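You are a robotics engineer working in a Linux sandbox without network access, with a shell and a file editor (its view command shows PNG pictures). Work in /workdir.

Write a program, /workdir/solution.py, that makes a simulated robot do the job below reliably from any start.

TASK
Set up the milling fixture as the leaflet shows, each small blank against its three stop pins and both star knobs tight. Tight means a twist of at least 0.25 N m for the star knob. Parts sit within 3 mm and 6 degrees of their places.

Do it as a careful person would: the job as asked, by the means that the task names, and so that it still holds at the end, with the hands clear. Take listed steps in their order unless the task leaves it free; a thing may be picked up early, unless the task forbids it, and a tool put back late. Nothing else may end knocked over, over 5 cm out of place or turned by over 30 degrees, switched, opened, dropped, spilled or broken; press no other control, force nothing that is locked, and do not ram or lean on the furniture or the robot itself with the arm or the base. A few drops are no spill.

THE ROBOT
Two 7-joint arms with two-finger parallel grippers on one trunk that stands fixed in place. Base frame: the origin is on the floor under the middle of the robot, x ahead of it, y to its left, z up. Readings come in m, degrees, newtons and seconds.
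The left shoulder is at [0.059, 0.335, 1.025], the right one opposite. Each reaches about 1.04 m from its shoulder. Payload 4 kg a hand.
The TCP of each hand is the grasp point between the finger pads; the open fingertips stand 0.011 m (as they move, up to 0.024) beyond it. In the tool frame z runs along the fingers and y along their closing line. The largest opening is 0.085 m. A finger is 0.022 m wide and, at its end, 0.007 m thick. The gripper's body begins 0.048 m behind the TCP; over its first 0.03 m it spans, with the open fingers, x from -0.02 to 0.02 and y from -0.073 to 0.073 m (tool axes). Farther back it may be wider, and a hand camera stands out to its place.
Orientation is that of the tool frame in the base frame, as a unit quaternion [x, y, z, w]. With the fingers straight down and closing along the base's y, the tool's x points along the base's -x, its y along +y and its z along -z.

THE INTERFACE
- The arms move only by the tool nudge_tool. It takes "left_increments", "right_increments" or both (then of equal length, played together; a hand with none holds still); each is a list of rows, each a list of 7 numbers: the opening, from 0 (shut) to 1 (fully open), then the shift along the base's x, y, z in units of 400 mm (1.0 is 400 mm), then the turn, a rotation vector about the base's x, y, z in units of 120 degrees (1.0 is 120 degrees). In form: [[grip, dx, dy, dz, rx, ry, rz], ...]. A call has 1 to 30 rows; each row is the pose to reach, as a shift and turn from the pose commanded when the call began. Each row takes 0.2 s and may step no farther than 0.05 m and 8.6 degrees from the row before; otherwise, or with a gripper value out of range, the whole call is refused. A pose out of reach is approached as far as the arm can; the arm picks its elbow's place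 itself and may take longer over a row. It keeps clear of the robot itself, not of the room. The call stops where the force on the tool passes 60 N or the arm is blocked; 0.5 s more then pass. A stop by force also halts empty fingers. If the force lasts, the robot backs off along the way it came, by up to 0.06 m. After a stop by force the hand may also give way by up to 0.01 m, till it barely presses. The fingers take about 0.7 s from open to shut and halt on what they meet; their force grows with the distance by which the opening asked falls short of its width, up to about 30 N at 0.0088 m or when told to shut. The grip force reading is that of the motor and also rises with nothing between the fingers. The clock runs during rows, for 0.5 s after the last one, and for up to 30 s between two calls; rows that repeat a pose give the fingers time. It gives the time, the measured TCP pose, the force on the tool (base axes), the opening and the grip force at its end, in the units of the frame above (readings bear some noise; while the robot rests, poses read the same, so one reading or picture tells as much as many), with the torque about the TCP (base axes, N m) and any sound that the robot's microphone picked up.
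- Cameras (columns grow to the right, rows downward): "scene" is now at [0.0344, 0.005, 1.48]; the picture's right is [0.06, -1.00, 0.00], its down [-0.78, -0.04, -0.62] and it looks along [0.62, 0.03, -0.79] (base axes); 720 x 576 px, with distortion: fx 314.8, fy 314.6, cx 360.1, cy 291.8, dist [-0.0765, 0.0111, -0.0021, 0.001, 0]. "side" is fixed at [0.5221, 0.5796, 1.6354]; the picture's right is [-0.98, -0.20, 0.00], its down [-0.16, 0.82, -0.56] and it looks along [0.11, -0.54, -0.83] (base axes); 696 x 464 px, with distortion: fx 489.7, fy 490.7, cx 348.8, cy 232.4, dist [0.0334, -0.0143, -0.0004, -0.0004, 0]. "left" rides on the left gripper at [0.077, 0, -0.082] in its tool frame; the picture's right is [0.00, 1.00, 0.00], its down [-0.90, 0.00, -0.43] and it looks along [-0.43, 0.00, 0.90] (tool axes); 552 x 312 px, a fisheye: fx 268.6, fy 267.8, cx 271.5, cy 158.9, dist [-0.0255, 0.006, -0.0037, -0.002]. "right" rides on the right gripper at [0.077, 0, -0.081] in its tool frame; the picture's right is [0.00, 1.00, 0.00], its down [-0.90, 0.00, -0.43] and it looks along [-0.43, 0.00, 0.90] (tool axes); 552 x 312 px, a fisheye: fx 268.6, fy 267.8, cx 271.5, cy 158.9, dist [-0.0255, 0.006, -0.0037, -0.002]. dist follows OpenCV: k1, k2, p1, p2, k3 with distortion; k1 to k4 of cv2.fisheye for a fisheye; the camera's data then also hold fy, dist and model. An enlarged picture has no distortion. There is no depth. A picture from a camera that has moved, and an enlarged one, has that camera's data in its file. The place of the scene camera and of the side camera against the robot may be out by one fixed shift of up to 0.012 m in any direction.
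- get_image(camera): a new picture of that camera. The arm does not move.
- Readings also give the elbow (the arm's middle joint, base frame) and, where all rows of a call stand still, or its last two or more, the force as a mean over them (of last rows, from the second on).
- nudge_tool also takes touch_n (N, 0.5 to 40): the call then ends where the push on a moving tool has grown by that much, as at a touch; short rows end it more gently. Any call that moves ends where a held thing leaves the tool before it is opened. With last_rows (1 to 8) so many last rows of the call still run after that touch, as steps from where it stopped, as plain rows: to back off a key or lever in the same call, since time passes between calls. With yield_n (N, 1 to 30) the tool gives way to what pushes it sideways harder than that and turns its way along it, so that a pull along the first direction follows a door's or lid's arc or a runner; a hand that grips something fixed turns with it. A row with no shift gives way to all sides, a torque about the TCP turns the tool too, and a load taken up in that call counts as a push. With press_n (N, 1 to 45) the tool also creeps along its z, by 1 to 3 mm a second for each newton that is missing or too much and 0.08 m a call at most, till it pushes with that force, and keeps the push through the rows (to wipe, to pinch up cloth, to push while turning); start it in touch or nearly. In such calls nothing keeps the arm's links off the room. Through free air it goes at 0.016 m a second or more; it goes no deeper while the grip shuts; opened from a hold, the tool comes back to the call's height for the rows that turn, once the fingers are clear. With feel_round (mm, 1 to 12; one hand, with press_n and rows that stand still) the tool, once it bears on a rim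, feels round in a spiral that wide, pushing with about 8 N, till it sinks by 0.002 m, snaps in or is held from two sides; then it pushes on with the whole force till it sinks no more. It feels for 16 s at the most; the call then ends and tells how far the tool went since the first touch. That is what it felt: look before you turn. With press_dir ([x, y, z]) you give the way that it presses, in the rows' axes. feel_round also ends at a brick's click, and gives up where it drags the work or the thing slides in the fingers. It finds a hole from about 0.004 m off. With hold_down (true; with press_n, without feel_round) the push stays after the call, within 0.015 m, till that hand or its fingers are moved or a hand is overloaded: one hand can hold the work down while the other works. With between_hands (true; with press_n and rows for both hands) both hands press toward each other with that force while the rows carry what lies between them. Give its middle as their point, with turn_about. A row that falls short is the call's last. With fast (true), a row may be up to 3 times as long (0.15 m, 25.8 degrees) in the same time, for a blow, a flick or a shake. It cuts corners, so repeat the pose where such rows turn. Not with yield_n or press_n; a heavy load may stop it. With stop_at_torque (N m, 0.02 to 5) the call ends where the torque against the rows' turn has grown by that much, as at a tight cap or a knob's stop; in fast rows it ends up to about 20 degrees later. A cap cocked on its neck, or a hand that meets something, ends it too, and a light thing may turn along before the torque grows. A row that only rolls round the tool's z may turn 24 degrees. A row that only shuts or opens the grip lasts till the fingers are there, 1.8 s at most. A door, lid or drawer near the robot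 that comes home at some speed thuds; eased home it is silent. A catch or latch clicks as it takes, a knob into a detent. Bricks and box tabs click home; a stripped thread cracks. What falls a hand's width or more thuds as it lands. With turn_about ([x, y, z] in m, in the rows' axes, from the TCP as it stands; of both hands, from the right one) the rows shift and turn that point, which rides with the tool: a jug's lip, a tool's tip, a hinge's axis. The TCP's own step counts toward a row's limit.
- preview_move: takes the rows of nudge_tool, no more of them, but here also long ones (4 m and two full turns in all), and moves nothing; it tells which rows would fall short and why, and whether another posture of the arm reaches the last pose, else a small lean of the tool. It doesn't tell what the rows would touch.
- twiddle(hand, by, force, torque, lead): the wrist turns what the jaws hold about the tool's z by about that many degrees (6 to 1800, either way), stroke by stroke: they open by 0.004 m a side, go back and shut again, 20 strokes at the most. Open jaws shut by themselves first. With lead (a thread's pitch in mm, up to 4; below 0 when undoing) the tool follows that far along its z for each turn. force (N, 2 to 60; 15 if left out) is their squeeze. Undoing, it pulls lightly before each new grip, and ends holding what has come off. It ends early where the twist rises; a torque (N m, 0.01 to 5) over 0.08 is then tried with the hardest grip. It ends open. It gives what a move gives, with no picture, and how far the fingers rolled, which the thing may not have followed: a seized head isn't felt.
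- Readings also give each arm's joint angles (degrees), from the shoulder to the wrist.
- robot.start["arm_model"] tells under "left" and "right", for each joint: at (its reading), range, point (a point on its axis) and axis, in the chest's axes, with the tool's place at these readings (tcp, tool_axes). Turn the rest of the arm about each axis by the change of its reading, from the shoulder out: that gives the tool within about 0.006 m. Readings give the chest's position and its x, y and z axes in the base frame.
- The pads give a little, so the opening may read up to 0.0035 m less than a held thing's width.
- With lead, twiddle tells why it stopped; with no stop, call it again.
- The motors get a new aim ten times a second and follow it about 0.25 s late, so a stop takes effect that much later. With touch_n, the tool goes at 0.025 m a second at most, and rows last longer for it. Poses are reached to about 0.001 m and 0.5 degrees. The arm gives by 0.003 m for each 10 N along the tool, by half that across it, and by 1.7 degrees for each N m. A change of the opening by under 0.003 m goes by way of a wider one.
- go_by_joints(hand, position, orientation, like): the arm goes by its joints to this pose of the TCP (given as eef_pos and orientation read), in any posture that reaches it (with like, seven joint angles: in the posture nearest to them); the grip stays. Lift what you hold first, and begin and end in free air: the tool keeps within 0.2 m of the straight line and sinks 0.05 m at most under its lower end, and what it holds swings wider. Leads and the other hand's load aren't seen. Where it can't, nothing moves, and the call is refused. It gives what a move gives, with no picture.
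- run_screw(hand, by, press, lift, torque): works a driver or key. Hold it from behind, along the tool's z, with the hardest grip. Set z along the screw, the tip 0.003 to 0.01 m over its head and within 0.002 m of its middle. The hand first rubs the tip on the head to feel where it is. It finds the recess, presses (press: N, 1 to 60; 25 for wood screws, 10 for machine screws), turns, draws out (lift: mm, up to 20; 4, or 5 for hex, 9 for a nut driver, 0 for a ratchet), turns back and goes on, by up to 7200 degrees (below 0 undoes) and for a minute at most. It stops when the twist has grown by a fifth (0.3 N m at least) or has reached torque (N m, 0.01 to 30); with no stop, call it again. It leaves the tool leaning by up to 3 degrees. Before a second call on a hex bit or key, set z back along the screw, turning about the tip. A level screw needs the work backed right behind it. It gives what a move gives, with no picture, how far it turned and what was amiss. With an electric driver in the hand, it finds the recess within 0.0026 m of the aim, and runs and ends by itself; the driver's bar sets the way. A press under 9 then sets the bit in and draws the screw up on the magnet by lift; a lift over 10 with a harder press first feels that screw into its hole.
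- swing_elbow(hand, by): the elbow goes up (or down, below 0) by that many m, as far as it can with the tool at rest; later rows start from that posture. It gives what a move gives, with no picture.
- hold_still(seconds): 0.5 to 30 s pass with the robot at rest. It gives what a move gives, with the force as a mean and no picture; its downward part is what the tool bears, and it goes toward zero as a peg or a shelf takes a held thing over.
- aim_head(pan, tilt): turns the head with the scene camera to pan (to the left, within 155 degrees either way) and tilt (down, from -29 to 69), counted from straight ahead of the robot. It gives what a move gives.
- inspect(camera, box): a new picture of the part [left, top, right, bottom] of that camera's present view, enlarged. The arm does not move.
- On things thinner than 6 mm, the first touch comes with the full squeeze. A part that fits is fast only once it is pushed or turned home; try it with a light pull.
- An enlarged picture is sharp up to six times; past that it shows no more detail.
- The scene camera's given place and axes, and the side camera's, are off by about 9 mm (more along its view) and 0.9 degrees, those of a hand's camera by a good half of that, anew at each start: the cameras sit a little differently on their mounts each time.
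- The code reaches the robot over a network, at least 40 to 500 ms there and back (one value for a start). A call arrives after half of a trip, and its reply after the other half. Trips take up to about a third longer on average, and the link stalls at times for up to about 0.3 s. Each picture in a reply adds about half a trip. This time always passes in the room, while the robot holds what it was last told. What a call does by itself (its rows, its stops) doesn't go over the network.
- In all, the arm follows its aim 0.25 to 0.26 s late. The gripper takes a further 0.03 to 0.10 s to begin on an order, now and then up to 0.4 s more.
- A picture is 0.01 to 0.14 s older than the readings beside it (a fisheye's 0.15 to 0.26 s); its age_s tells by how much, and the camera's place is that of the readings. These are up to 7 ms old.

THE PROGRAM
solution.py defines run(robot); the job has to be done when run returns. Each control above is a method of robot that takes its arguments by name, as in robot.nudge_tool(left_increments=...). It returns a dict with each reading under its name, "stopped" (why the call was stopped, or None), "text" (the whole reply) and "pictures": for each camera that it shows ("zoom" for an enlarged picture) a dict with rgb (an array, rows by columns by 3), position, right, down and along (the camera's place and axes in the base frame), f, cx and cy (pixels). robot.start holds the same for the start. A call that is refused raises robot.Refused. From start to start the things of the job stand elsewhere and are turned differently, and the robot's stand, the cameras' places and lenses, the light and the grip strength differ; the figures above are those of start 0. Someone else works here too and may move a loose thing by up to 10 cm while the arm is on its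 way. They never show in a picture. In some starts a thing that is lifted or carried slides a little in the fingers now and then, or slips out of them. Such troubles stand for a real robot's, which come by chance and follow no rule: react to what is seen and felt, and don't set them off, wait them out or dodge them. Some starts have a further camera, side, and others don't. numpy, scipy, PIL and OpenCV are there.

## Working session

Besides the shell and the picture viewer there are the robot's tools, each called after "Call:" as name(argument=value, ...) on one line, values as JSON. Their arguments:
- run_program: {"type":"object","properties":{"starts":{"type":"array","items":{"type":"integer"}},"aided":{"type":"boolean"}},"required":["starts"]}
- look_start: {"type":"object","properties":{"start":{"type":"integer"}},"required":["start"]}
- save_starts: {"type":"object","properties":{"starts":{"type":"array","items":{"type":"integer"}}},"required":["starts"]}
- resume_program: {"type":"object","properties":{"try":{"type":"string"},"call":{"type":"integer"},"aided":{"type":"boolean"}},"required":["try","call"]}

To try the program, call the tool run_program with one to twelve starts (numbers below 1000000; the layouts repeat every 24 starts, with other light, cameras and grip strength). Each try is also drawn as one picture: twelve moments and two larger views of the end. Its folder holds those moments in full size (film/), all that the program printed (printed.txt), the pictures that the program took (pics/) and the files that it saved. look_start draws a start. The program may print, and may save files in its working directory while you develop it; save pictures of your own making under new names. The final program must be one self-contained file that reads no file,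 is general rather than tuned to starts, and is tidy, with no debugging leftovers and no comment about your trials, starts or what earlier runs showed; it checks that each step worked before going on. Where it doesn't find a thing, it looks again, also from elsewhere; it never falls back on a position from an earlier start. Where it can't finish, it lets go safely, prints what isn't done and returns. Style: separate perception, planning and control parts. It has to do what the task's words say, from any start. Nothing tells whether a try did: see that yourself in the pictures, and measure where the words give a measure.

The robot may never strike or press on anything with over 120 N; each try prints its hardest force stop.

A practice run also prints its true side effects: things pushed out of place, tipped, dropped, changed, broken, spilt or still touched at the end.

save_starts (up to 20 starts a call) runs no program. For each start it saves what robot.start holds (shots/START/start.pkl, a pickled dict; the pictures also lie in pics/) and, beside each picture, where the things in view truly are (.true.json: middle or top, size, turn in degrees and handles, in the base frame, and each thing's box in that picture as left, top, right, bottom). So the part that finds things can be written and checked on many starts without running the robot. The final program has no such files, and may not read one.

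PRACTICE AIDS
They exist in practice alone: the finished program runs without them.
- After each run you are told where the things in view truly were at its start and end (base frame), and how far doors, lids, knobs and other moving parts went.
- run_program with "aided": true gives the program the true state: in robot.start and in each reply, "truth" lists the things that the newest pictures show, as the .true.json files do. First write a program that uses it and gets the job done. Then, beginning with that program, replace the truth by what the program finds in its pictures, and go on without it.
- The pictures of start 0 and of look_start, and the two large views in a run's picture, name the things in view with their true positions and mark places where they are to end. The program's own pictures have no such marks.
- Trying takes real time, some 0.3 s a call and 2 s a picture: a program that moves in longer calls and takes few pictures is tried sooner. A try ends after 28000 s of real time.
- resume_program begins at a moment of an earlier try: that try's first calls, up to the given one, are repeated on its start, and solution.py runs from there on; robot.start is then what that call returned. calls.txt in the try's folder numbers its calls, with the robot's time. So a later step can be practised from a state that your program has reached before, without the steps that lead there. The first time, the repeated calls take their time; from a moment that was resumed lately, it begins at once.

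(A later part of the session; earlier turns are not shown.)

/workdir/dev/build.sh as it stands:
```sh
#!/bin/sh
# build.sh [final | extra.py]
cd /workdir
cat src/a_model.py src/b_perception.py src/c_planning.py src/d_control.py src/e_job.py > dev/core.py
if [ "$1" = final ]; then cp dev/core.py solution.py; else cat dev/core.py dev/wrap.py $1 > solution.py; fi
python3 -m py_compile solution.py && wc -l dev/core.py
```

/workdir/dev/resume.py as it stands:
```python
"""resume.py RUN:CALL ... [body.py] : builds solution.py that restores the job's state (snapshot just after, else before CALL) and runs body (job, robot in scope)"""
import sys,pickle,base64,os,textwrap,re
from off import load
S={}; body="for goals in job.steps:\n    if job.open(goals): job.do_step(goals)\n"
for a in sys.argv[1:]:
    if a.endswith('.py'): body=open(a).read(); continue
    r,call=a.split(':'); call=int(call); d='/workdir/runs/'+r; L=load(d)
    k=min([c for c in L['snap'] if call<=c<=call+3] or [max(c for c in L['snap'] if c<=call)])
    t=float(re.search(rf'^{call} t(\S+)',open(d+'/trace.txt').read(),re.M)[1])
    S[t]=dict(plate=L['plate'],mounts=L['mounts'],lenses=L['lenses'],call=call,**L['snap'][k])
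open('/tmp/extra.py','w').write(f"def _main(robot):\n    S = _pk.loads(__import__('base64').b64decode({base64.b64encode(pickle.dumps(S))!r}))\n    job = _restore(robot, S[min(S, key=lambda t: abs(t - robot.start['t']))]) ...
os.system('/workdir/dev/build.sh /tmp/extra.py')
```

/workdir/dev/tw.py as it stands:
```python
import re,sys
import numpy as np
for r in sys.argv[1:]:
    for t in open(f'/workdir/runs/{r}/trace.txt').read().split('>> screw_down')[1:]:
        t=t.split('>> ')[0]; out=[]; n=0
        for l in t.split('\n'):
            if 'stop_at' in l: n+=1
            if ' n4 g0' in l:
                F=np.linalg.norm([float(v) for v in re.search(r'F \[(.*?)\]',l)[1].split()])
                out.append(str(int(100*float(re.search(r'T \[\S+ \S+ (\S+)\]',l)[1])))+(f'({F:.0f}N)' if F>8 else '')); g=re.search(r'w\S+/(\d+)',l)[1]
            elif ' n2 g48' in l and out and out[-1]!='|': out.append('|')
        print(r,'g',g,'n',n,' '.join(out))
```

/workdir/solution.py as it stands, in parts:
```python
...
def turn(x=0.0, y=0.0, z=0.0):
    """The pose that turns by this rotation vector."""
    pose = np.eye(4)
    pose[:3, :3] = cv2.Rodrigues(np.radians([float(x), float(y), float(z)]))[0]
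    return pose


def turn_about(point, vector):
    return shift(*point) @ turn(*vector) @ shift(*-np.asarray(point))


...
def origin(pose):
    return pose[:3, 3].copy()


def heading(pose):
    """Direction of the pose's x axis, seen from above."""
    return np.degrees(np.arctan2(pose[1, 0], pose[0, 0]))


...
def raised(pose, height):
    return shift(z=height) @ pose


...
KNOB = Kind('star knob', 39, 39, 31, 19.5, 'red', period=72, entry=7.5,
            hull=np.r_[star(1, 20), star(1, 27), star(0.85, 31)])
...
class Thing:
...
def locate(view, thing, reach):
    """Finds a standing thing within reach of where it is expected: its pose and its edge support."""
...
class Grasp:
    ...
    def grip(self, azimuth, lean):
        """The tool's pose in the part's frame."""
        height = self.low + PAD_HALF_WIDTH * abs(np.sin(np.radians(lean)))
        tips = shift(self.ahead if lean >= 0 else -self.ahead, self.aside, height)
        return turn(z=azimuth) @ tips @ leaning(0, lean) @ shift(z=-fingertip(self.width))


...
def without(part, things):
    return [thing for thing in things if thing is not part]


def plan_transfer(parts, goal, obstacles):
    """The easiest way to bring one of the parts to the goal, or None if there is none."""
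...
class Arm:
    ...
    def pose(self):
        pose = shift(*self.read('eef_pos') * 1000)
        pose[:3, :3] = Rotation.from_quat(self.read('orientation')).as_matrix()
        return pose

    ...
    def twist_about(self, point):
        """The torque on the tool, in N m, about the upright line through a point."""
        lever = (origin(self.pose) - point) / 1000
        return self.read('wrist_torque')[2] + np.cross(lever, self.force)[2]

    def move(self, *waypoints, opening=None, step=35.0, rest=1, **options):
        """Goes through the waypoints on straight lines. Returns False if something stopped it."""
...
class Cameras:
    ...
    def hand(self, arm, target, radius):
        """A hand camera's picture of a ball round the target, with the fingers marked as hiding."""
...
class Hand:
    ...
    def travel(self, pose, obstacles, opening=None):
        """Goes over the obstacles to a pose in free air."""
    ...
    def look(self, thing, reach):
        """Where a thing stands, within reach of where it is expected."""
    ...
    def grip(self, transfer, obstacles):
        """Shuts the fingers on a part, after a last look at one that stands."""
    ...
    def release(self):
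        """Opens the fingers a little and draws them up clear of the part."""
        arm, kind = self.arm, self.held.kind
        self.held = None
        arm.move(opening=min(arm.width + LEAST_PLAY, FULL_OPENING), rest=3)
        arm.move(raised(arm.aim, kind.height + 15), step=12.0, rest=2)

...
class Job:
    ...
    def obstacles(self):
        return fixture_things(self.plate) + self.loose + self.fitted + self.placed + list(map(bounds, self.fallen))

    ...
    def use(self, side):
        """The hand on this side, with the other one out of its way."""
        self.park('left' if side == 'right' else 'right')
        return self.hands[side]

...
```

Call:
run_program(starts=[168,169,170,171,172,173,174,175,176,177,178,179], aided=true)

```text
start 168: the program ran to its end; ended at 1213 s after 574 calls; force stops 0; side effects: none; picture: runs/048_start168/film.png
truly, at the start (base frame, m): rest button middle [0.57, 0.342, 0.759], turned -76.0 degrees; rest button middle [0.581, 0.297, 0.759], turned -76.0 degrees; rest button middle [0.592, 0.253, 0.759], turned -76.0 degrees; rest button middle [0.614, 0.353, 0.759], turned -76.0 degrees; rest button middle [0.625, 0.308, 0.759], turned -76.0 degrees; rest button middle [0.636, 0.264, 0.759], turned -76.0 degrees; stop pin middle [0.548, -0.147, 0.767], turned -81.0 degrees; stop pin middle [0.555, -0.193, 0.767], turned -81.0 degrees; stop pin middle [0.563, -0.238, 0.767], turned -81.0 degrees; stop pin middle [0.594, -0.14, 0.767], turned -81.0 degrees; stop pin middle [0.601, -0.185, 0.767], turned -81.0 degrees; stop pin middle [0.608, -0.231, 0.767], turned -81.0 degrees; small blank middle [0.802, 0.229, 0.75], turned -87.0 degrees; bridge clamp middle [0.843, 0.314, 0.747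], turned 28.0 degrees; thick washer middle [0.569, 0.07, 0.754], turned -105.0 degrees; small blank middle [0.742, -0.128, 0.75], turned -92.0 degrees
truly, at the end (base frame, m): rest button middle [0.723, -0.014, 0.764], turned -60.0 degrees; rest button middle [0.689, 0.0, 0.765], turned -60.0 degrees; rest button middle [0.689, 0.08, 0.764], turned -91.0 degrees; rest button middle [0.755, 0.08, 0.764], turned -105.0 degrees; rest button middle [0.755, 0.0, 0.764], turned -60.0 degrees; rest button middle [0.723, 0.094, 0.764], turned -106.0 degrees; stop pin middle [0.782, -0.004, 0.773], turned -45.0 degrees; stop pin middle [0.689, -0.032, 0.773], turned -21.0 degrees; stop pin middle [0.689, 0.112, 0.773], turned -37.0 degrees; stop pin middle [0.759, 0.113, 0.773], turned -30.0 degrees; stop pin middle [0.759, -0.032, 0.773], turned -76.0 degrees; stop pin middle [0.781, 0.084, 0.773], turned -45.0 degrees; small blank middle [0.725, 0.084, 0.786], turned -90.0 degrees; bridge clamp middle [0.756, 0.041, 0.803], turned -90.0 degrees; thick washer middle [0.757, 0.041, 0.812], turned -120.0 degrees; small blank middle [0.726, -0.004, 0.786], turned -90.0 degrees
The fixture is set up.
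real 1107s cpu 31s

start 169: the program ran to its end; ended at 1296 s after 587 calls; force stops 0; side effects: none; picture: runs/048_start169/film.png
truly, at the start (base frame, m): rest button middle [0.583, 0.357, 0.759], turned -94.0 degrees; rest button middle [0.579, 0.311, 0.759], turned -94.0 degrees; rest button middle [0.576, 0.265, 0.759], turned -94.0 degrees; rest button middle [0.629, 0.353, 0.759], turned -94.0 degrees; rest button middle [0.625, 0.308, 0.759], turned -94.0 degrees; rest button middle [0.622, 0.262, 0.759], turned -94.0 degrees; stop pin middle [0.562, -0.176, 0.767], turned -80.0 degrees; stop pin middle [0.57, -0.221, 0.767], turned -80.0 degrees; stop pin middle [0.578, -0.267, 0.767], turned -80.0 degrees; stop pin middle [0.607, -0.168, 0.767], turned -80.0 degrees; stop pin middle [0.615, -0.213, 0.767], turned -80.0 degrees; stop pin middle [0.624, -0.259, 0.767], turned -80.0 degrees; small blank middle [0.726, 0.21, 0.75], turned -88.0 degrees; bridge clamp middle [0.753, 0.302, 0.747], turned 25.0 degrees; thick washer middle [0.568, 0.083, 0.754], turned -102.0 degrees; small blank middle [0.73, -0.174, 0.75], turned -96.0 degrees
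truly, at the end (base frame, m): rest button middle [0.689, 0.08, 0.764], turned -105.0 degrees; rest button middle [0.723, -0.014, 0.764], turned -75.0 degrees; rest button middle [0.755, 0.08, 0.764], turned -120.0 degrees; rest button middle [0.723, 0.094, 0.764], turned -120.0 degrees; rest button middle [0.755, 0.0, 0.764], turned -75.0 degrees; rest button middle [0.689, 0.0, 0.765], turned -76.0 degrees; stop pin middle [0.689, -0.033, 0.773], turned -45.0 degrees; stop pin middle [0.759, -0.033, 0.773], turned -76.0 degrees; stop pin middle [0.782, -0.004, 0.773], turned -59.0 degrees; stop pin middle [0.759, 0.113, 0.773], turned -45.0 degrees; stop pin middle [0.689, 0.112, 0.773], turned -45.0 degrees; stop pin middle [0.782, 0.084, 0.773], turned -45.0 degrees; small blank middle [0.726, 0.085, 0.786], turned -90.0 degrees; bridge clamp middle [0.757, 0.041, 0.803], turned -90.0 degrees; thick washer middle [0.757, 0.04, 0.812], turned -120.0 degrees; small blank middle [0.726, -0.005, 0.786], turned -90.0 degrees
Trying again, as the star knob does not bear squarely on its stud.
The fixture is set up.
real 1163s cpu 34s

start 170: the program ran to its end; ended at 1242 s after 608 calls; force stops 0; side effects: none; picture: runs/048_start170/film.png
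truly, at the start (base frame, m): rest button middle [0.577, 0.335, 0.759], turned -82.0 degrees; rest button middle [0.583, 0.29, 0.759], turned -82.0 degrees; rest button middle [0.59, 0.244, 0.759], turned -82.0 degrees; rest button middle [0.622, 0.342, 0.759], turned -82.0 degrees; rest button middle [0.629, 0.296, 0.759], turned -82.0 degrees; rest button middle [0.635, 0.251, 0.759], turned -82.0 degrees; stop pin middle [0.564, -0.178, 0.767], turned -76.0 degrees; stop pin middle [0.575, -0.223, 0.767], turned -76.0 degrees; stop pin middle [0.586, -0.268, 0.767], turned -76.0 degrees; stop pin middle [0.608, -0.167, 0.767], turned -76.0 degrees; stop pin middle [0.62, -0.212, 0.767], turned -76.0 degrees; stop pin middle [0.631, -0.256, 0.767], turned -76.0 degrees; small blank middle [0.772, 0.183, 0.75], turned -91.0 degrees; bridge clamp middle [0.766, 0.341, 0.747], turned 30.0 degrees; thick washer middle [0.553, 0.047, 0.754], turned -92.0 degrees; small blank middle [0.773, -0.157, 0.75], turned -105.0 degrees
truly, at the end (base frame, m): rest button middle [0.723, 0.094, 0.764], turned -105.0 degrees; rest button middle [0.689, 0.0, 0.764], turned -61.0 degrees; rest button middle [0.755, 0.0, 0.764], turned -119.0 degrees; rest button middle [0.689, 0.08, 0.765], turned -90.0 degrees; rest button middle [0.755, 0.08, 0.764], turned -105.0 degrees; rest button middle [0.723, -0.014, 0.764], turned -61.0 degrees; stop pin middle [0.781, -0.004, 0.773], turned -59.0 degrees; stop pin middle [0.689, 0.113, 0.773], turned -45.0 degrees; stop pin middle [0.689, -0.032, 0.773], turned -30.0 degrees; stop pin middle [0.759, 0.113, 0.773], turned -45.0 degrees; stop pin middle [0.782, 0.084, 0.773], turned -45.0 degrees; stop pin middle [0.759, -0.032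, 0.773], turned -76.0 degrees; small blank middle [0.725, -0.004, 0.786], turned -90.0 degrees; bridge clamp middle [0.757, 0.04, 0.803], turned -90.0 degrees; thick washer middle [0.757, 0.041, 0.812], turned -121.0 degrees; small blank middle [0.725, 0.085, 0.786], turned -90.0 degrees
The fixture is set up.
real 1141s cpu 37s

start 171: the program ran to its end; ended at 1218 s after 681 calls; force stops 0; side effects: none; picture: runs/048_start171/film.png
truly, at the start (base frame, m): rest button middle [0.572, 0.35, 0.759], turned -78.0 degrees; rest button middle [0.581, 0.305, 0.759], turned -78.0 degrees; rest button middle [0.591, 0.26, 0.759], turned -78.0 degrees; rest button middle [0.617, 0.359, 0.759], turned -78.0 degrees; rest button middle [0.627, 0.314, 0.759], turned -78.0 degrees; rest button middle [0.636, 0.269, 0.759], turned -78.0 degrees; stop pin middle [0.545, -0.161, 0.767], turned -86.0 degrees; stop pin middle [0.549, -0.206, 0.767], turned -86.0 degrees; stop pin middle [0.552, -0.252, 0.767], turned -86.0 degrees; stop pin middle [0.591, -0.157, 0.767], turned -86.0 degrees; stop pin middle [0.594, -0.203, 0.767], turned -86.0 degrees; stop pin middle [0.598, -0.249, 0.767], turned -86.0 degrees; small blank middle [0.773, 0.219, 0.75], turned -108.0 degrees; bridge clamp middle [0.796, 0.354, 0.747], turned -11.0 degrees; thick washer middle [0.609, 0.07, 0.754], turned -97.0 degrees; small blank middle [0.798, -0.132, 0.75], turned -99.0 degrees
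truly, at the end (base frame, m): rest button middle [0.723, 0.094, 0.764], turned -107.0 degrees; rest button middle [0.755, 0.0, 0.764], turned -61.0 degrees; rest button middle [0.755, 0.08, 0.764], turned -107.0 degrees; rest button middle [0.689, 0.08, 0.764], turned -90.0 degrees; rest button middle [0.723, -0.014, 0.764], turned -60.0 degrees; rest button middle [0.689, 0.0, 0.764], turned -60.0 degrees; stop pin middle [0.781, 0.084, 0.773], turned -60.0 degrees; stop pin middle [0.781, -0.004, 0.773], turned -72.0 degrees; stop pin middle [0.759, -0.032, 0.773], turned -77.0 degrees; stop pin middle [0.759, 0.113, 0.773], turned -57.0 degrees; stop pin middle [0.689, -0.032, 0.773], turned -45.0 degrees; stop pin middle [0.689, 0.113, 0.773], turned -45.0 degrees; small blank middle [0.726, 0.085, 0.786], turned -90.0 degrees; bridge clamp middle [0.756, 0.041, 0.803], turned -90.0 degrees; thick washer middle [0.757, 0.04, 0.812], turned -120.0 degrees; small blank middle [0.725, -0.004, 0.786], turned -90.0 degrees
Trying again, as the small blank does not lie snug against its pins.
Trying again, as the bridge clamp is not where it should be.
The fixture is set up.
real 1229s cpu 38s

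start 172: the program ran to its end; ended at 1126 s after 609 calls; force stops 0; side effects: none; picture: runs/048_start172/film.png
truly, at the start (base frame, m): rest button middle [0.583, 0.341, 0.759], turned -105.0 degrees; rest button middle [0.571, 0.297, 0.759], turned -105.0 degrees; rest button middle [0.559, 0.253, 0.759], turned -105.0 degrees; rest button middle [0.628, 0.329, 0.759], turned -105.0 degrees; rest button middle [0.616, 0.285, 0.759], turned -105.0 degrees; rest button middle [0.603, 0.241, 0.759], turned -105.0 degrees; stop pin middle [0.561, -0.156, 0.767], turned -93.0 degrees; stop pin middle [0.558, -0.202, 0.767], turned -93.0 degrees; stop pin middle [0.556, -0.248, 0.767], turned -93.0 degrees; stop pin middle [0.607, -0.158, 0.767], turned -93.0 degrees; stop pin middle [0.604, -0.204, 0.767], turned -93.0 degrees; stop pin middle [0.602, -0.25, 0.767], turned -93.0 degrees; small blank middle [0.738, 0.227, 0.75], turned -111.0 degrees; bridge clamp middle [0.822, 0.307, 0.747], turned 13.0 degrees; thick washer middle [0.546, 0.075, 0.754], turned -92.0 degrees; small blank middle [0.772, -0.156, 0.75], turned -100.0 degrees
truly, at the end (base frame, m): rest button middle [0.689, 0.0, 0.764], turned -89.0 degrees; rest button middle [0.755, 0.08, 0.764], turned -134.0 degrees; rest button middle [0.689, 0.08, 0.764], turned -105.0 degrees; rest button middle [0.723, -0.014, 0.764], turned -89.0 degrees; rest button middle [0.723, 0.094, 0.765], turned -135.0 degrees; rest button middle [0.755, 0.0, 0.764], turned -137.0 degrees; stop pin middle [0.759, 0.113, 0.773], turned -60.0 degrees; stop pin middle [0.689, -0.033, 0.773], turned -45.0 degrees; stop pin middle [0.689, 0.113, 0.773], turned -59.0 degrees; stop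 pin middle [0.781, -0.004, 0.773], turned -60.0 degrees; stop pin middle [0.781, 0.084, 0.773], turned -58.0 degrees; stop pin middle [0.759, -0.032, 0.773], turned -87.0 degrees; small blank middle [0.725, 0.085, 0.786], turned -90.0 degrees; bridge clamp middle [0.757, 0.04, 0.803], turned -90.0 degrees; thick washer middle [0.758, 0.04, 0.812], turned -119.0 degrees; small blank middle [0.725, -0.004, 0.786], turned -90.0 degrees
The fixture is set up.
real 1089s cpu 30s

start 173: the program ran to its end; ended at 1147 s after 564 calls; force stops 0; side effects: none; picture: runs/048_start173/film.png
truly, at the start (base frame, m): rest button middle [0.583, 0.333, 0.759], turned -103.0 degrees; rest button middle [0.573, 0.288, 0.759], turned -103.0 degrees; rest button middle [0.563, 0.244, 0.759], turned -103.0 degrees; rest button middle [0.628, 0.323, 0.759], turned -103.0 degrees; rest button middle [0.618, 0.278, 0.759], turned -103.0 degrees; rest button middle [0.608, 0.234, 0.759], turned -103.0 degrees; stop pin middle [0.643, -0.128, 0.767], turned -92.0 degrees; stop pin middle [0.642, -0.174, 0.767], turned -92.0 degrees; stop pin middle [0.64, -0.22, 0.767], turned -92.0 degrees; stop pin middle [0.689, -0.13, 0.767], turned -92.0 degrees; stop pin middle [0.688, -0.176, 0.767], turned -92.0 degrees; stop pin middle [0.686, -0.222, 0.767], turned -92.0 degrees; small blank middle [0.862, 0.225, 0.75], turned -119.0 degrees; bridge clamp middle [0.721, 0.282, 0.747], turned 35.0 degrees; thick washer middle [0.57, 0.054, 0.754], turned -69.0 degrees; small blank middle [0.859, -0.148, 0.75], turned -118.0 degrees
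truly, at the end (base frame, m): rest button middle [0.723, -0.014, 0.764], turned -90.0 degrees; rest button middle [0.689, 0.08, 0.764], turned -120.0 degrees; rest button middle [0.755, 0.0, 0.764], turned -135.0 degrees; rest button middle [0.755, 0.08, 0.764], turned -135.0 degrees; rest button middle [0.723, 0.094, 0.764], turned -120.0 degrees; rest button middle [0.689, 0.0, 0.765], turned -151.0 degrees; stop pin middle [0.781, 0.084, 0.773], turned -62.0 degrees; stop pin middle [0.759, -0.032, 0.773], turned -90.0 degrees; stop pin middle [0.782, -0.004, 0.773], turned -76.0 degrees; stop pin middle [0.759, 0.113, 0.773], turned -47.0 degrees; stop pin middle [0.689, 0.112, 0.773], turned -58.0 degrees; stop pin middle [0.689, -0.032, 0.773], turned -46.0 degrees; small blank middle [0.725, 0.084, 0.786], turned -89.0 degrees; bridge clamp middle [0.757, 0.041, 0.803], turned -90.0 degrees; thick washer middle [0.693, 0.04, 0.812], turned -59.0 degrees; small blank middle [0.726, -0.004, 0.786], turned -89.0 degrees
Trying again, as a rest button slipped out of the fingers.
The fixture is set up.
real 1066s cpu 38s

start 174: the program ran to its end; ended at 1025 s after 541 calls; force stops 0; side effects: none; picture: runs/048_start174/film.png
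truly, at the start (base frame, m): rest button middle [0.611, 0.323, 0.759], turned -101.0 degrees; rest button middle [0.602, 0.278, 0.759], turned -101.0 degrees; rest button middle [0.593, 0.233, 0.759], turned -101.0 degrees; rest button middle [0.656, 0.314, 0.759], turned -101.0 degrees; rest button middle [0.647, 0.269, 0.759], turned -101.0 degrees; rest button middle [0.639, 0.224, 0.759], turned -101.0 degrees; stop pin middle [0.54, -0.139, 0.767], turned -88.0 degrees; stop pin middle [0.542, -0.185, 0.767], turned -88.0 degrees; stop pin middle [0.543, -0.231, 0.767], turned -88.0 degrees; stop pin middle [0.586, -0.138, 0.767], turned -88.0 degrees; stop pin middle [0.587, -0.184, 0.767], turned -88.0 degrees; stop pin middle [0.589, -0.23, 0.767], turned -88.0 degrees; small blank middle [0.794, 0.184, 0.75], turned -98.0 degrees; bridge clamp middle [0.853, 0.286, 0.747], turned 32.0 degrees; thick washer middle [0.585, 0.047, 0.754], turned -104.0 degrees; small blank middle [0.702, -0.149, 0.75], turned -110.0 degrees
truly, at the end (base frame, m): rest button middle [0.723, 0.094, 0.764], turned -134.0 degrees; rest button middle [0.755, 0.08, 0.764], turned -120.0 degrees; rest button middle [0.723, -0.014, 0.764], turned -139.0 degrees; rest button middle [0.689, 0.08, 0.765], turned -119.0 degrees; rest button middle [0.689, 0.0, 0.765], turned -75.0 degrees; rest button middle [0.755, 0.0, 0.764], turned -137.0 degrees; stop pin middle [0.781, 0.084, 0.773], turned -62.0 degrees; stop pin middle [0.781, -0.004, 0.773], turned -75.0 degrees; stop pin middle [0.759, -0.032, 0.773], turned -90.0 degrees; stop pin middle [0.759, 0.113, 0.773], turned -43.0 degrees; stop pin middle [0.689, 0.113, 0.773], turned -59.0 degrees; stop pin middle [0.689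, -0.032, 0.773], turned -44.0 degrees; small blank middle [0.725, -0.004, 0.786], turned -90.0 degrees; bridge clamp middle [0.757, 0.039, 0.803], turned -90.0 degrees; thick washer middle [0.758, 0.04, 0.812], turned -120.0 degrees; small blank middle [0.725, 0.085, 0.786], turned -90.0 degrees
The fixture is set up.
real 1007s cpu 36s

start 175: the program ran to its end; ended at 1296 s after 615 calls; force stops 0; side effects: none; picture: runs/048_start175/film.png
truly, at the start (base frame, m): rest button middle [0.642, 0.379, 0.759], turned -93.0 degrees; rest button middle [0.639, 0.333, 0.759], turned -93.0 degrees; rest button middle [0.637, 0.288, 0.759], turned -93.0 degrees; rest button middle [0.688, 0.377, 0.759], turned -93.0 degrees; rest button middle [0.685, 0.331, 0.759], turned -93.0 degrees; rest button middle [0.683, 0.285, 0.759], turned -93.0 degrees; stop pin middle [0.581, -0.16, 0.767], turned -99.0 degrees; stop pin middle [0.574, -0.205, 0.767], turned -99.0 degrees; stop pin middle [0.566, -0.251, 0.767], turned -99.0 degrees; stop pin middle [0.626, -0.167, 0.767], turned -99.0 degrees; stop pin middle [0.619, -0.213, 0.767], turned -99.0 degrees; stop pin middle [0.612, -0.258, 0.767], turned -99.0 degrees; small blank middle [0.888, 0.214, 0.75], turned -126.0 degrees; bridge clamp middle [0.855, 0.343, 0.747], turned -14.0 degrees; thick washer middle [0.595, 0.059, 0.754], turned -121.0 degrees; small blank middle [0.719, -0.162, 0.75], turned -87.0 degrees
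truly, at the end (base frame, m): rest button middle [0.689, 0.08, 0.764], turned -121.0 degrees; rest button middle [0.755, 0.08, 0.764], turned -120.0 degrees; rest button middle [0.723, -0.014, 0.764], turned -76.0 degrees; rest button middle [0.723, 0.094, 0.764], turned -121.0 degrees; rest button middle [0.689, 0.0, 0.765], turned -75.0 degrees; rest button middle [0.755, 0.0, 0.764], turned -75.0 degrees; stop pin middle [0.759, 0.113, 0.773], turned -60.0 degrees; stop pin middle [0.689, -0.032, 0.773], turned -60.0 degrees; stop pin middle [0.689, 0.113, 0.773], turned -59.0 degrees; stop pin middle [0.781, -0.004, 0.773], turned -79.0 degrees; stop pin middle [0.759, -0.032, 0.773], turned -90.0 degrees; stop pin middle [0.781, 0.084, 0.773], turned -59.0 degrees; small blank middle [0.725, -0.004, 0.786], turned -90.0 degrees; bridge clamp middle [0.757, 0.04, 0.803], turned -90.0 degrees; thick washer middle [0.693, 0.039, 0.812], turned -120.0 degrees; small blank middle [0.725, 0.085, 0.786], turned -90.0 degrees
Trying again, as the small blank does not lie snug against its pins.
The fixture is set up.
real 1151s cpu 34s

start 176: the program ran to its end; ended at 1683 s after 846 calls; force stops 0; side effects: none; picture: runs/048_start176/film.png
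truly, at the start (base frame, m): rest button middle [0.592, 0.301, 0.759], turned -74.0 degrees; rest button middle [0.605, 0.256, 0.759], turned -74.0 degrees; rest button middle [0.618, 0.212, 0.759], turned -74.0 degrees; rest button middle [0.637, 0.313, 0.759], turned -74.0 degrees; rest button middle [0.649, 0.269, 0.759], turned -74.0 degrees; rest button middle [0.662, 0.225, 0.759], turned -74.0 degrees; stop pin middle [0.565, -0.168, 0.767], turned -74.0 degrees; stop pin middle [0.578, -0.212, 0.767], turned -74.0 degrees; stop pin middle [0.591, -0.256, 0.767], turned -74.0 degrees; stop pin middle [0.609, -0.155, 0.767], turned -74.0 degrees; stop pin middle [0.622, -0.199, 0.767], turned -74.0 degrees; stop pin middle [0.636, -0.243, 0.767], turned -74.0 degrees; small blank middle [0.762, 0.237, 0.75], turned -92.0 degrees; bridge clamp middle [0.76, 0.34, 0.747], turned -31.0 degrees; thick washer middle [0.57, 0.044, 0.754], turned -90.0 degrees; small blank middle [0.787, -0.151, 0.75], turned -110.0 degrees
truly, at the end (base frame, m): rest button middle [0.755, 0.08, 0.764], turned -161.0 degrees; rest button middle [0.723, 0.094, 0.764], turned -90.0 degrees; rest button middle [0.755, 0.0, 0.764], turned -105.0 degrees; rest button middle [0.689, 0.0, 0.764], turned -62.0 degrees; rest button middle [0.689, 0.08, 0.764], turned -74.0 degrees; rest button middle [0.723, -0.014, 0.764], turned -105.0 degrees; stop pin middle [0.759, 0.113, 0.773], turned -44.0 degrees; stop pin middle [0.782, -0.004, 0.773], turned -22.0 degrees; stop pin middle [0.759, -0.033, 0.773], turned -57.0 degrees; stop pin middle [0.782, 0.084, 0.773], turned -45.0 degrees; stop pin middle [0.689, 0.112, 0.773], turned -45.0 degrees; stop pin middle [0.689, -0.033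, 0.773], turned 56.0 degrees; small blank middle [0.726, 0.084, 0.786], turned -90.0 degrees; bridge clamp middle [0.757, 0.039, 0.803], turned -90.0 degrees; thick washer middle [0.756, 0.04, 0.812], turned -120.0 degrees; small blank middle [0.726, -0.005, 0.786], turned -90.0 degrees
Trying again, as a rest button slipped out of the fingers.
Trying again, as a rest button slipped out of the fingers.
Trying again, as a stop pin slipped out of the fingers.
Trying again, as a stop pin slipped out of the fingers.
Trying again, as the fingers missed the stop pin.
Trying again, as the small blank does not lie snug against its pins.
The fixture is set up.
real 1606s cpu 77s

start 177: the program ran to its end; ended at 1248 s after 559 calls; force stops 0; side effects: none; picture: runs/048_start177/film.png
truly, at the start (base frame, m): rest button middle [0.554, 0.316, 0.759], turned -86.0 degrees; rest button middle [0.557, 0.27, 0.759], turned -86.0 degrees; rest button middle [0.56, 0.224, 0.759], turned -86.0 degrees; rest button middle [0.6, 0.319, 0.759], turned -86.0 degrees; rest button middle [0.603, 0.273, 0.759], turned -86.0 degrees; rest button middle [0.606, 0.228, 0.759], turned -86.0 degrees; stop pin middle [0.602, -0.202, 0.767], turned -66.0 degrees; stop pin middle [0.62, -0.244, 0.767], turned -66.0 degrees; stop pin middle [0.639, -0.287, 0.767], turned -66.0 degrees; stop pin middle [0.644, -0.184, 0.767], turned -66.0 degrees; stop pin middle [0.663, -0.226, 0.767], turned -66.0 degrees; stop pin middle [0.681, -0.268, 0.767], turned -66.0 degrees; small blank middle [0.754, 0.222, 0.75], turned -115.0 degrees; bridge clamp middle [0.715, 0.347, 0.747], turned 2.0 degrees; thick washer middle [0.609, 0.057, 0.754], turned -81.0 degrees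; small blank middle [0.842, -0.167, 0.75], turned -98.0 degrees
truly, at the end (base frame, m): rest button middle [0.689, 0.08, 0.764], turned -105.0 degrees; rest button middle [0.689, 0.0, 0.764], turned -61.0 degrees; rest button middle [0.755, 0.0, 0.764], turned -119.0 degrees; rest button middle [0.723, 0.094, 0.764], turned -120.0 degrees; rest button middle [0.755, 0.08, 0.764], turned -106.0 degrees; rest button middle [0.723, -0.014, 0.764], turned -119.0 degrees; stop pin middle [0.689, -0.032, 0.773], turned -15.0 degrees; stop pin middle [0.781, 0.084, 0.773], turned -31.0 degrees; stop pin middle [0.759, -0.032, 0.773], turned -60.0 degrees; stop pin middle [0.759, 0.113, 0.773], turned -31.0 degrees; stop pin middle [0.689, 0.113, 0.773], turned -31.0 degrees; stop pin middle [0.782, -0.004, 0.773], turned -46.0 degrees; small blank middle [0.725, 0.085, 0.786], turned -90.0 degrees; bridge clamp middle [0.757, 0.04, 0.803], turned -90.0 degrees; thick washer middle [0.694, 0.04, 0.812], turned -120.0 degrees; small blank middle [0.726, -0.004, 0.786], turned -90.0 degrees
The fixture is set up.
real 1129s cpu 31s

start 178: the program ran to its end; ended at 1238 s after 651 calls; force stops 0; side effects: none; picture: runs/048_start178/film.png
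truly, at the start (base frame, m): rest button middle [0.598, 0.349, 0.759], turned -115.0 degrees; rest button middle [0.578, 0.307, 0.759], turned -115.0 degrees; rest button middle [0.558, 0.266, 0.759], turned -115.0 degrees; rest button middle [0.639, 0.329, 0.759], turned -115.0 degrees; rest button middle [0.62, 0.287, 0.759], turned -115.0 degrees; rest button middle [0.6, 0.246, 0.759], turned -115.0 degrees; stop pin middle [0.577, -0.188, 0.767], turned -82.0 degrees; stop pin middle [0.583, -0.233, 0.767], turned -82.0 degrees; stop pin middle [0.589, -0.279, 0.767], turned -82.0 degrees; stop pin middle [0.622, -0.182, 0.767], turned -82.0 degrees; stop pin middle [0.629, -0.227, 0.767], turned -82.0 degrees; stop pin middle [0.635, -0.273, 0.767], turned -82.0 degrees; small blank middle [0.778, 0.249, 0.75], turned -100.0 degrees; bridge clamp middle [0.791, 0.354, 0.747], turned 24.0 degrees; thick washer middle [0.619, 0.056, 0.754], turned -88.0 degrees; small blank middle [0.766, -0.124, 0.75], turned -119.0 degrees
truly, at the end (base frame, m): rest button middle [0.689, 0.0, 0.764], turned -105.0 degrees; rest button middle [0.689, 0.08, 0.764], turned -120.0 degrees; rest button middle [0.723, -0.014, 0.764], turned -90.0 degrees; rest button middle [0.755, 0.08, 0.764], turned -151.0 degrees; rest button middle [0.723, 0.094, 0.764], turned -135.0 degrees; rest button middle [0.755, 0.0, 0.764], turned -150.0 degrees; stop pin middle [0.689, -0.032, 0.773], turned -38.0 degrees; stop pin middle [0.759, -0.032, 0.773], turned -79.0 degrees; stop pin middle [0.689, 0.113, 0.773], turned -45.0 degrees; stop pin middle [0.759, 0.112, 0.773], turned -44.0 degrees; stop pin middle [0.781, -0.004, 0.773], turned -59.0 degrees; stop pin middle [0.781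, 0.084, 0.773], turned -46.0 degrees; small blank middle [0.725, 0.084, 0.786], turned -90.0 degrees; bridge clamp middle [0.757, 0.041, 0.803], turned -90.0 degrees; thick washer middle [0.757, 0.04, 0.812], turned -120.0 degrees; small blank middle [0.725, -0.004, 0.786], turned -90.0 degrees
Trying again, as a stop pin slipped out of the fingers.
Trying again, as the small blank does not lie snug against its pins.
Trying again, as the small blank does not lie snug against its pins.
The fixture is set up.
real 1171s cpu 42s

start 179: the program ran to its end; ended at 1118 s after 578 calls; force stops 0; side effects: none; picture: runs/048_start179/film.png
truly, at the start (base frame, m): rest button middle [0.556, 0.334, 0.759], turned -81.0 degrees; rest button middle [0.562, 0.288, 0.759], turned -81.0 degrees; rest button middle [0.569, 0.243, 0.759], turned -81.0 degrees; rest button middle [0.601, 0.34, 0.759], turned -81.0 degrees; rest button middle [0.608, 0.295, 0.759], turned -81.0 degrees; rest button middle [0.615, 0.249, 0.759], turned -81.0 degrees; stop pin middle [0.597, -0.183, 0.767], turned -63.0 degrees; stop pin middle [0.618, -0.224, 0.767], turned -63.0 degrees; stop pin middle [0.639, -0.265, 0.767], turned -63.0 degrees; stop pin middle [0.638, -0.162, 0.767], turned -63.0 degrees; stop pin middle [0.659, -0.203, 0.767], turned -63.0 degrees; stop pin middle [0.68, -0.244, 0.767], turned -63.0 degrees; small blank middle [0.729, 0.21, 0.75], turned -95.0 degrees; bridge clamp middle [0.725, 0.294, 0.747], turned 3.0 degrees; thick washer middle [0.543, 0.074, 0.754], turned -91.0 degrees; small blank middle [0.825, -0.162, 0.75], turned -90.0 degrees
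truly, at the end (base frame, m): rest button middle [0.723, 0.094, 0.764], turned -105.0 degrees; rest button middle [0.723, -0.014, 0.764], turned -61.0 degrees; rest button middle [0.755, 0.0, 0.764], turned -120.0 degrees; rest button middle [0.689, 0.08, 0.765], turned -91.0 degrees; rest button middle [0.755, 0.08, 0.764], turned -106.0 degrees; rest button middle [0.689, 0.0, 0.765], turned -61.0 degrees; stop pin middle [0.782, -0.004, 0.773], turned -45.0 degrees; stop pin middle [0.689, 0.113, 0.773], turned -31.0 degrees; stop pin middle [0.689, -0.033, 0.773], turned -15.0 degrees; stop pin middle [0.759, 0.113, 0.773], turned -32.0 degrees; stop pin middle [0.781, 0.084, 0.773], turned -30.0 degrees; stop pin middle [0.759, -0.032, 0.773], turned -61.0 degrees; small blank middle [0.725, 0.085, 0.786], turned -90.0 degrees; bridge clamp middle [0.757, 0.04, 0.803], turned -90.0 degrees; thick washer middle [0.757, 0.041, 0.812], turned -120.0 degrees; small blank middle [0.726, -0.004, 0.786], turned -89.0 degrees
The fixture is set up.
real 1032s cpu 33s
```

```bash
cd /workdir/dev; python3 tw.py $(ls ../runs | grep -E "^048") | cut -c1-170; grep -h press_on_pins ../runs/048_*/trace.txt | sed -E 's/.*blank(<[^>]*>).*->/\1/' | cut -c1-80 | paste - - ; grep -B16 -A3 "!! screw_on" ../runs/048_start169/trace.txt | cut -c1-200
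```

```text
048_start168 g 28 n 27 31 28 | 35 42 33 17 9 28 20 24 34 16 7 | 40
048_start168 g 29 n 26 33 25 43 | 28 28 13 10 28 47
048_start169 g 33 n 27 33 37 | 42 50
048_start169 g 33 n 26 27 24 34 28 38 | 39 45 59
048_start170 g 35 n 27 25 | 36 33 47 37 56
048_start170 g 35 n 26 44 54
048_start171 g 20 n 27 37 27 28 33 21 | 27 18 17 17 16 9 28 28 22 17 21 12 | 18 13 30 25 18 12 31 18 18 34
048_start171 g 19 n 26 27 25 35 32 32 28 12 3 26 35 | 21 15 -3 9 22 35 28 16 8 32 31 | 8 15 4 31 35 36
048_start172 g 30 n 27 26 46 46
048_start172 g 30 n 26 30 46 16 26 12 -1 37
048_start173 g 38 n 27 23 38 45 | 44
048_start173 g 37 n 26 14 25 27 20 35 46 | 47
048_start174 g 34 n 27 19 46 | 50
048_start174 g 34 n 26 2 48 38 46
048_start175 g 44 n 27 27 24 | 57 52
048_start175 g 45 n 25 19 15 19 23 27 10 19 28 31 31 | 43 48
048_start176 g 21 n 27 17 16 26 16 14 | 18 24 27 11 0 35 28 11 19 20 18 | 21 14 27 14 8 25 23 9 21 23 23 | 21 19 20 17 4 26 31
048_start176 g 21 n 27 24 24 32 26 28 18 27 23 16 14 | 17 4 37 24 11 23 18 27 19 17 10 | 18 16 33 28 14 22
048_start177 g 40 n 27 33 | 41 35 42
048_start177 g 39 n 27 34 77 40 30 36 22 16 | 25 18 -3 5 25 -21 43
048_start178 g 39 n 27 26 43 | 31 36 47
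048_start178 g 39 n 27 51 36 59
048_start179 g 32 n 27 32 35 | 41 42
048_start179 g 29 n 26 27 35 31 31 35 44 | 17 -2 27 45
<724.8 85.1 776.5 h0.3 t0.0> [0.8 0.4 0.3] 0.0s	<725.5 -3.9 777.0 h0.4 t0.0> [1.  0.6 0.1] 0.0s
<726.0 85.3 776.4 h0.2 t0.0> [0.9 0.9 0.6] 0.0s	<725.9 -4.6 776.4 h-179.7 t0.0> [1.3 0.9 0.7] 0.0s
<725.9 84.5 775.6 h-180.0 t0.0> [0.7 0.7 0.6] 0.0s	<725.7 -4.9 775.6 h0.3 t0.0> [0.9 0.6 0.5] 0.0s
<725.3 84.5 776.5 h-179.8 t0.0> [ 1.   0.8 -0.2] 0.0s	<726.1 84.9 776.5 h0.1 t0.0> [1.4 1.2 0.6] 0.0s
<726.1 -4.7 776.9 h-179.7 t0.0> [0.7 0.6 0.2] 0.0s	<725.0 84.9 776.6 h179.8 t0.0> [1.1 0.8 0.6] 0.0s
<725.0 -4.8 776.9 h-179.8 t0.0> [0.9 0.7 0.6] 0.0s	<725.4 84.6 776.5 h-179.8 t0.0> [0.8 0.7 0.4] 0.0s
<725.5 -4.4 776.9 h-179.8 t0.0> [1.  0.6 0.4] 0.0s	<725.6 85.0 776.5 h-180.0 t0.0> [1.1 1.  0.4] 0.0s
<725.7 -4.5 776.4 h-179.8 t0.0> [0.6 0.5 0.3] 0.0s	<725.4 85.3 776.6 h0.1 t0.0> [1.  1.  0.6] 0.0s
<725.7 -3.3 775.6 h-180.0 t0.0> [ 0.8 -0.4 -0.4] 0.0s	<725.5 -4.3 776.5 h-0.1 t0.0> [0.7 0.7 0.5] 0.0s
<726.2 84.1 776.1 h0.1 t0.0> [1.  0.5 0.4] 0.0s	<725.8 -6.0 776.5 h-179.9 t0.0> [1.7 1.6 0.4] 0.0s
<726.5 -5.4 776.9 h-0.1 t0.0> [1.2 1.1 0.8] 0.0s	<725.2 84.1 776.1 h179.9 t0.0> [0.8 0.6 0.5] 0.0s
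<725.7 -5.6 776.8 h-179.6 t0.0> [1.2 0.9 0.8] 0.0s	<725.1 85.0 776.4 h-179.8 t0.0> [0.8 0.6 0.4] 0.0s
<724.4 -4.3 776.7 h-179.8 t0.0> [ 0.8  0.6 -0.4] 0.0s	<725.0 -5.0 776.7 h-0.2 t0.0> [1.5 1.1 0.2] 0.0s
<724.9 -4.1 776.4 h0.4 t0.0> [0.6 0.2 0.2] 0.0s	<724.9 85.3 776.7 h179.9 t0.0> [1.4 1.3 0. ] 0.0s
<725.8 -4.6 776.8 h0.4 t0.0> [1.  0.9 0.3] 0.0s	
>> screw_on  Transfer('right', star knob<546.3 -102.3 739.9 h29.4 t0.0>, <-4.0 2.8 38.6 h-18.0 t22.0>, 36, <757.2 40.5 815.4 h47.9 t0.0>, 0.07, 16) star knob<757.2 40.5 815.4 h-0.1 t0.0>
>> take  Transfer('right', star knob<546.3 -102.3 739.9 h29.4 t0.0>, <-4.0 2.8 38.6 h-18.0 t22.0>, 36, <757.2 40.5 815.4 h47.9 t0.0>, 0.07, 16)
>> grip Transfer('right', star knob<546.3 -102.3 739.9 h29.4 t0.0>, <-4.0 2.8 38.6 h-18.0 t22.0>, 36, <757.2 40.5 815.4 h47.9 t0.0>, 0.07, 16) [52]
308 t657.8 r  n14 g52 d[  41.7  348.  -175.4]  <539.6 -100.1 824.2 h11.4 t22.2> F [ 0.1  0.5 -0.4] T [-0.01, -0.02, -0.02] w52.4/0 q [30, 34, 1, 110, 22, 14, -38]  
  = locate view61 star knob<546.3 -102.3 739.9 h29.4 t0.0> 7.00 -> (<545.7 -102.8 739.9 h28.8 t0.0>, 1.00) 0.1s
310 t661.7 r  n11 g52 d[ -0.3  -0.7 -46. ] {'touch_n': 5.0} <539.2 -102.5 777.5 h10.6 t22.1> F [-0.4  0.2 -1.2] T [-0.01, 0.03, -0.03] w52.4/0   
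311 t663.0 r  n2 g52 d[1.3 0.2 0.8]  <540.6 -102.5 777.6 h10.6 t22.1> F [ 0.5  0.6 -0.7] T [-0.02, -0.02, 0.02] w52.4/0   
312 t664.4 r  n2 g52 d[0.2 0.2 0.7]  <540.8 -102.2 778.8 h10.6 t22.1> F [0.  0.1 1. ] T [0.0, -0.01, 0.01] w52.4/0   
313 t666.3 r  n3 g0 d[0. 0. 0.]  <540.7 -102.3 778.7 h10.6 t22.1> F [-0.   0.1 -0. ] T [0.02, 0.01, 0.0] w35.9/33   
>> bring <757.2 40.5 815.4 h47.9 t0.0> [51]
314 t667.8 r  n3 g0 d[0. 0. 8.]  <541.1 -101.4 787.1 h10.6 t22.1> F [ 0.2  0.  -0.3] T [0.0, 0.01, 0.01] w35.9/33   
315 t671.6 r  n14 g0 d[210.7 141.3  86.3]  <751.5 39.7 873.6 h30.2 t22.4> F [ 0.1 -0.1 -0.3] T [0.0, -0.02, -0.01] w35.9/33 q [21, 60, -18, 44, 18, 54, -5]  
316 t673.5 r  n3 g0 d[ 0.1 -0.1 -9. ] {'touch_n': 4.0} <752.2 38.4 865.2 h29.8 t22.2> F [-0.1  0.9  0.1] T [0.01, 0.04, -0.03] w35.9/33  STOP touch 
>> lower 815.38
317 t675.1 r  n7 g0 d[  0.   0. -11.] {'touch_n': 5.0} <752.2 38.4 865.2 h29.8 t22.2> F [-0.4 -0.4 -0.2] T [-0.01, -0.01, -0.01] w35.9/33  STOP touch 
  = lower  815.38 -> 11.00 0.0s
!! screw_on Trouble the star knob does not bear squarely on its stud
!! fit Trouble the star knob does not bear squarely on its stud
!! advance Trouble the star knob does not bear squarely on its stud
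>> empty_hands
```

```bash
cd /workdir/dev; cat > /tmp/body.py <<'E'
job.placed = [g for s in job.steps for g in s]; job.fitted = []; job.loose = [t for t in job.loose if t.kind is not KNOB]
for goal in job.steps[5]:
    part = Thing(KNOB, goal.pose.copy()); obs = without(goal, job.obstacles()) + [part]
    t = plan_transfer([part], goal, obs); hand = job.use(t.side); arm = hand.arm
    hand.travel(raised(part.pose @ t.grip, 46), obs, t.opening)
    best = max((locate(job.cameras.hand(arm, origin(part.pose) + [0, 0, 15], 40), Thing(KNOB, part.pose @ turn(z=a)), 7.0) for a in (0, 24, -24)), key=lambda r: r[1])
    part.pose = best[0]; axis = origin(goal.pose)
    for limit in (0.2, 0.27, 0.4):
        hand.grip(t, obs); y0 = heading(part.pose); T = []
        for k in range(14):
            arm.move(turn_about(axis, (0, 0, -1.0)) @ arm.aim, rest=3); T.append(int(100 * arm.twist_about(axis)))
            if np.mean(T[-2:]) > 100 * limit: break
        hand.release(); part.pose = hand.look(part, 7.0)
        print(round(axis[0]), limit, T, f'knob turned {heading(part.pose) - y0:.1f}')
E
tail -4 ../runs/048_start175/calls.txt; tail -4 ../runs/048_start176/calls.txt; python3 resume.py 048_start175:612 048_start176:843 /tmp/body.py;  tail -2 ../solution.py | cut -c1-100
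```

```text
612 1292.3 s nudge_tool
613 1292.7 s inspect
614 1293.2 s inspect
615 1295.4 s inspect
843 1679.8 s nudge_tool
844 1680.0 s inspect
845 1680.4 s inspect
846 1682.6 s inspect
1923 dev/core.py
            hand.release(); part.pose = hand.look(part, 7.0)
            print(round(axis[0]), limit, T, f'knob turned {heading(part.pose) - y0:.1f}')
```

Call:
resume_program(try="048_start175", call=612)

```text
start 175: the program ran to its end; ended at 1414 s after 78 calls; force stops 0; side effects: none; picture: runs/049_start175/film.png
truly, at the start (base frame, m): rest button middle [0.642, 0.379, 0.759], turned -93.0 degrees; rest button middle [0.639, 0.333, 0.759], turned -93.0 degrees; rest button middle [0.637, 0.288, 0.759], turned -93.0 degrees; rest button middle [0.688, 0.377, 0.759], turned -93.0 degrees; rest button middle [0.685, 0.331, 0.759], turned -93.0 degrees; rest button middle [0.683, 0.285, 0.759], turned -93.0 degrees; stop pin middle [0.581, -0.16, 0.767], turned -99.0 degrees; stop pin middle [0.574, -0.205, 0.767], turned -99.0 degrees; stop pin middle [0.566, -0.251, 0.767], turned -99.0 degrees; stop pin middle [0.626, -0.167, 0.767], turned -99.0 degrees; stop pin middle [0.619, -0.213, 0.767], turned -99.0 degrees; stop pin middle [0.612, -0.258, 0.767], turned -99.0 degrees; small blank middle [0.888, 0.214, 0.75], turned -126.0 degrees; bridge clamp middle [0.855, 0.343, 0.747], turned -14.0 degrees; thick washer middle [0.595, 0.059, 0.754], turned -121.0 degrees; small blank middle [0.719, -0.162, 0.75], turned -87.0 degrees
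truly, at the end (base frame, m): rest button middle [0.689, 0.08, 0.764], turned -121.0 degrees; rest button middle [0.755, 0.08, 0.764], turned -120.0 degrees; rest button middle [0.723, -0.014, 0.764], turned -76.0 degrees; rest button middle [0.723, 0.094, 0.764], turned -121.0 degrees; rest button middle [0.689, 0.0, 0.765], turned -75.0 degrees; rest button middle [0.755, 0.0, 0.764], turned -75.0 degrees; stop pin middle [0.759, 0.113, 0.773], turned -59.0 degrees; stop pin middle [0.689, -0.032, 0.773], turned -60.0 degrees; stop pin middle [0.689, 0.113, 0.773], turned -58.0 degrees; stop pin middle [0.781, -0.004, 0.773], turned -79.0 degrees; stop pin middle [0.759, -0.032, 0.773], turned -90.0 degrees; stop pin middle [0.781, 0.084, 0.773], turned -59.0 degrees; small blank middle [0.725, -0.004, 0.786], turned -90.0 degrees; bridge clamp middle [0.757, 0.04, 0.803], turned -90.0 degrees; thick washer middle [0.693, 0.039, 0.812], turned -120.0 degrees; small blank middle [0.725, 0.085, 0.786], turned -90.0 degrees
757 0.2 [16, -15, 53, 54] knob turned -0.1
757 0.27 [3, 37, 40] knob turned -0.2
757 0.4 [58] knob turned 0.1
693 0.2 [7, 9, 45] knob turned -0.8
693 0.27 [12, 33, 56] knob turned -0.7
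693 0.4 [41] knob turned 0.2
real 154s cpu 4s
```

Call:
resume_program(try="048_start176", call=843)

```text
start 176: the program ran to its end; ended at 1818 s after 92 calls; force stops 0; side effects: none; picture: runs/050_start176/film.png
truly, at the start (base frame, m): rest button middle [0.592, 0.301, 0.759], turned -74.0 degrees; rest button middle [0.605, 0.256, 0.759], turned -74.0 degrees; rest button middle [0.618, 0.212, 0.759], turned -74.0 degrees; rest button middle [0.637, 0.313, 0.759], turned -74.0 degrees; rest button middle [0.649, 0.269, 0.759], turned -74.0 degrees; rest button middle [0.662, 0.225, 0.759], turned -74.0 degrees; stop pin middle [0.565, -0.168, 0.767], turned -74.0 degrees; stop pin middle [0.578, -0.212, 0.767], turned -74.0 degrees; stop pin middle [0.591, -0.256, 0.767], turned -74.0 degrees; stop pin middle [0.609, -0.155, 0.767], turned -74.0 degrees; stop pin middle [0.622, -0.199, 0.767], turned -74.0 degrees; stop pin middle [0.636, -0.243, 0.767], turned -74.0 degrees; small blank middle [0.762, 0.237, 0.75], turned -92.0 degrees; bridge clamp middle [0.76, 0.34, 0.747], turned -31.0 degrees; thick washer middle [0.57, 0.044, 0.754], turned -90.0 degrees; small blank middle [0.787, -0.151, 0.75], turned -110.0 degrees
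truly, at the end (base frame, m): rest button middle [0.755, 0.08, 0.764], turned -161.0 degrees; rest button middle [0.723, 0.094, 0.764], turned -90.0 degrees; rest button middle [0.755, 0.0, 0.764], turned -105.0 degrees; rest button middle [0.689, 0.0, 0.764], turned -62.0 degrees; rest button middle [0.689, 0.08, 0.764], turned -74.0 degrees; rest button middle [0.723, -0.014, 0.764], turned -105.0 degrees; stop pin middle [0.759, 0.113, 0.773], turned -44.0 degrees; stop pin middle [0.782, -0.004, 0.773], turned -22.0 degrees; stop pin middle [0.759, -0.033, 0.773], turned -56.0 degrees; stop pin middle [0.782, 0.084, 0.773], turned -46.0 degrees; stop pin middle [0.689, 0.112, 0.773], turned -45.0 degrees; stop pin middle [0.689, -0.033, 0.773], turned 56.0 degrees; small blank middle [0.726, 0.084, 0.786], turned -90.0 degrees; bridge clamp middle [0.757, 0.039, 0.803], turned -90.0 degrees; thick washer middle [0.756, 0.04, 0.812], turned -120.0 degrees; small blank middle [0.726, -0.005, 0.786], turned -90.0 degrees
757 0.2 [10, 30, 13] knob turned -0.1
757 0.27 [5, 41, 26] knob turned -0.0
757 0.4 [9, 31, 21, 9, 44, 33, 47, 44] knob turned -0.3
693 0.2 [10, 31] knob turned 0.1
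693 0.27 [8, 10, 21, 28, 32] knob turned -0.8
693 0.4 [10, 25, 30, 34, 26, 25, 25, 19, 20, 20, 24, 35, 27, 18] knob turned -2.5
real 206s cpu 4s
```

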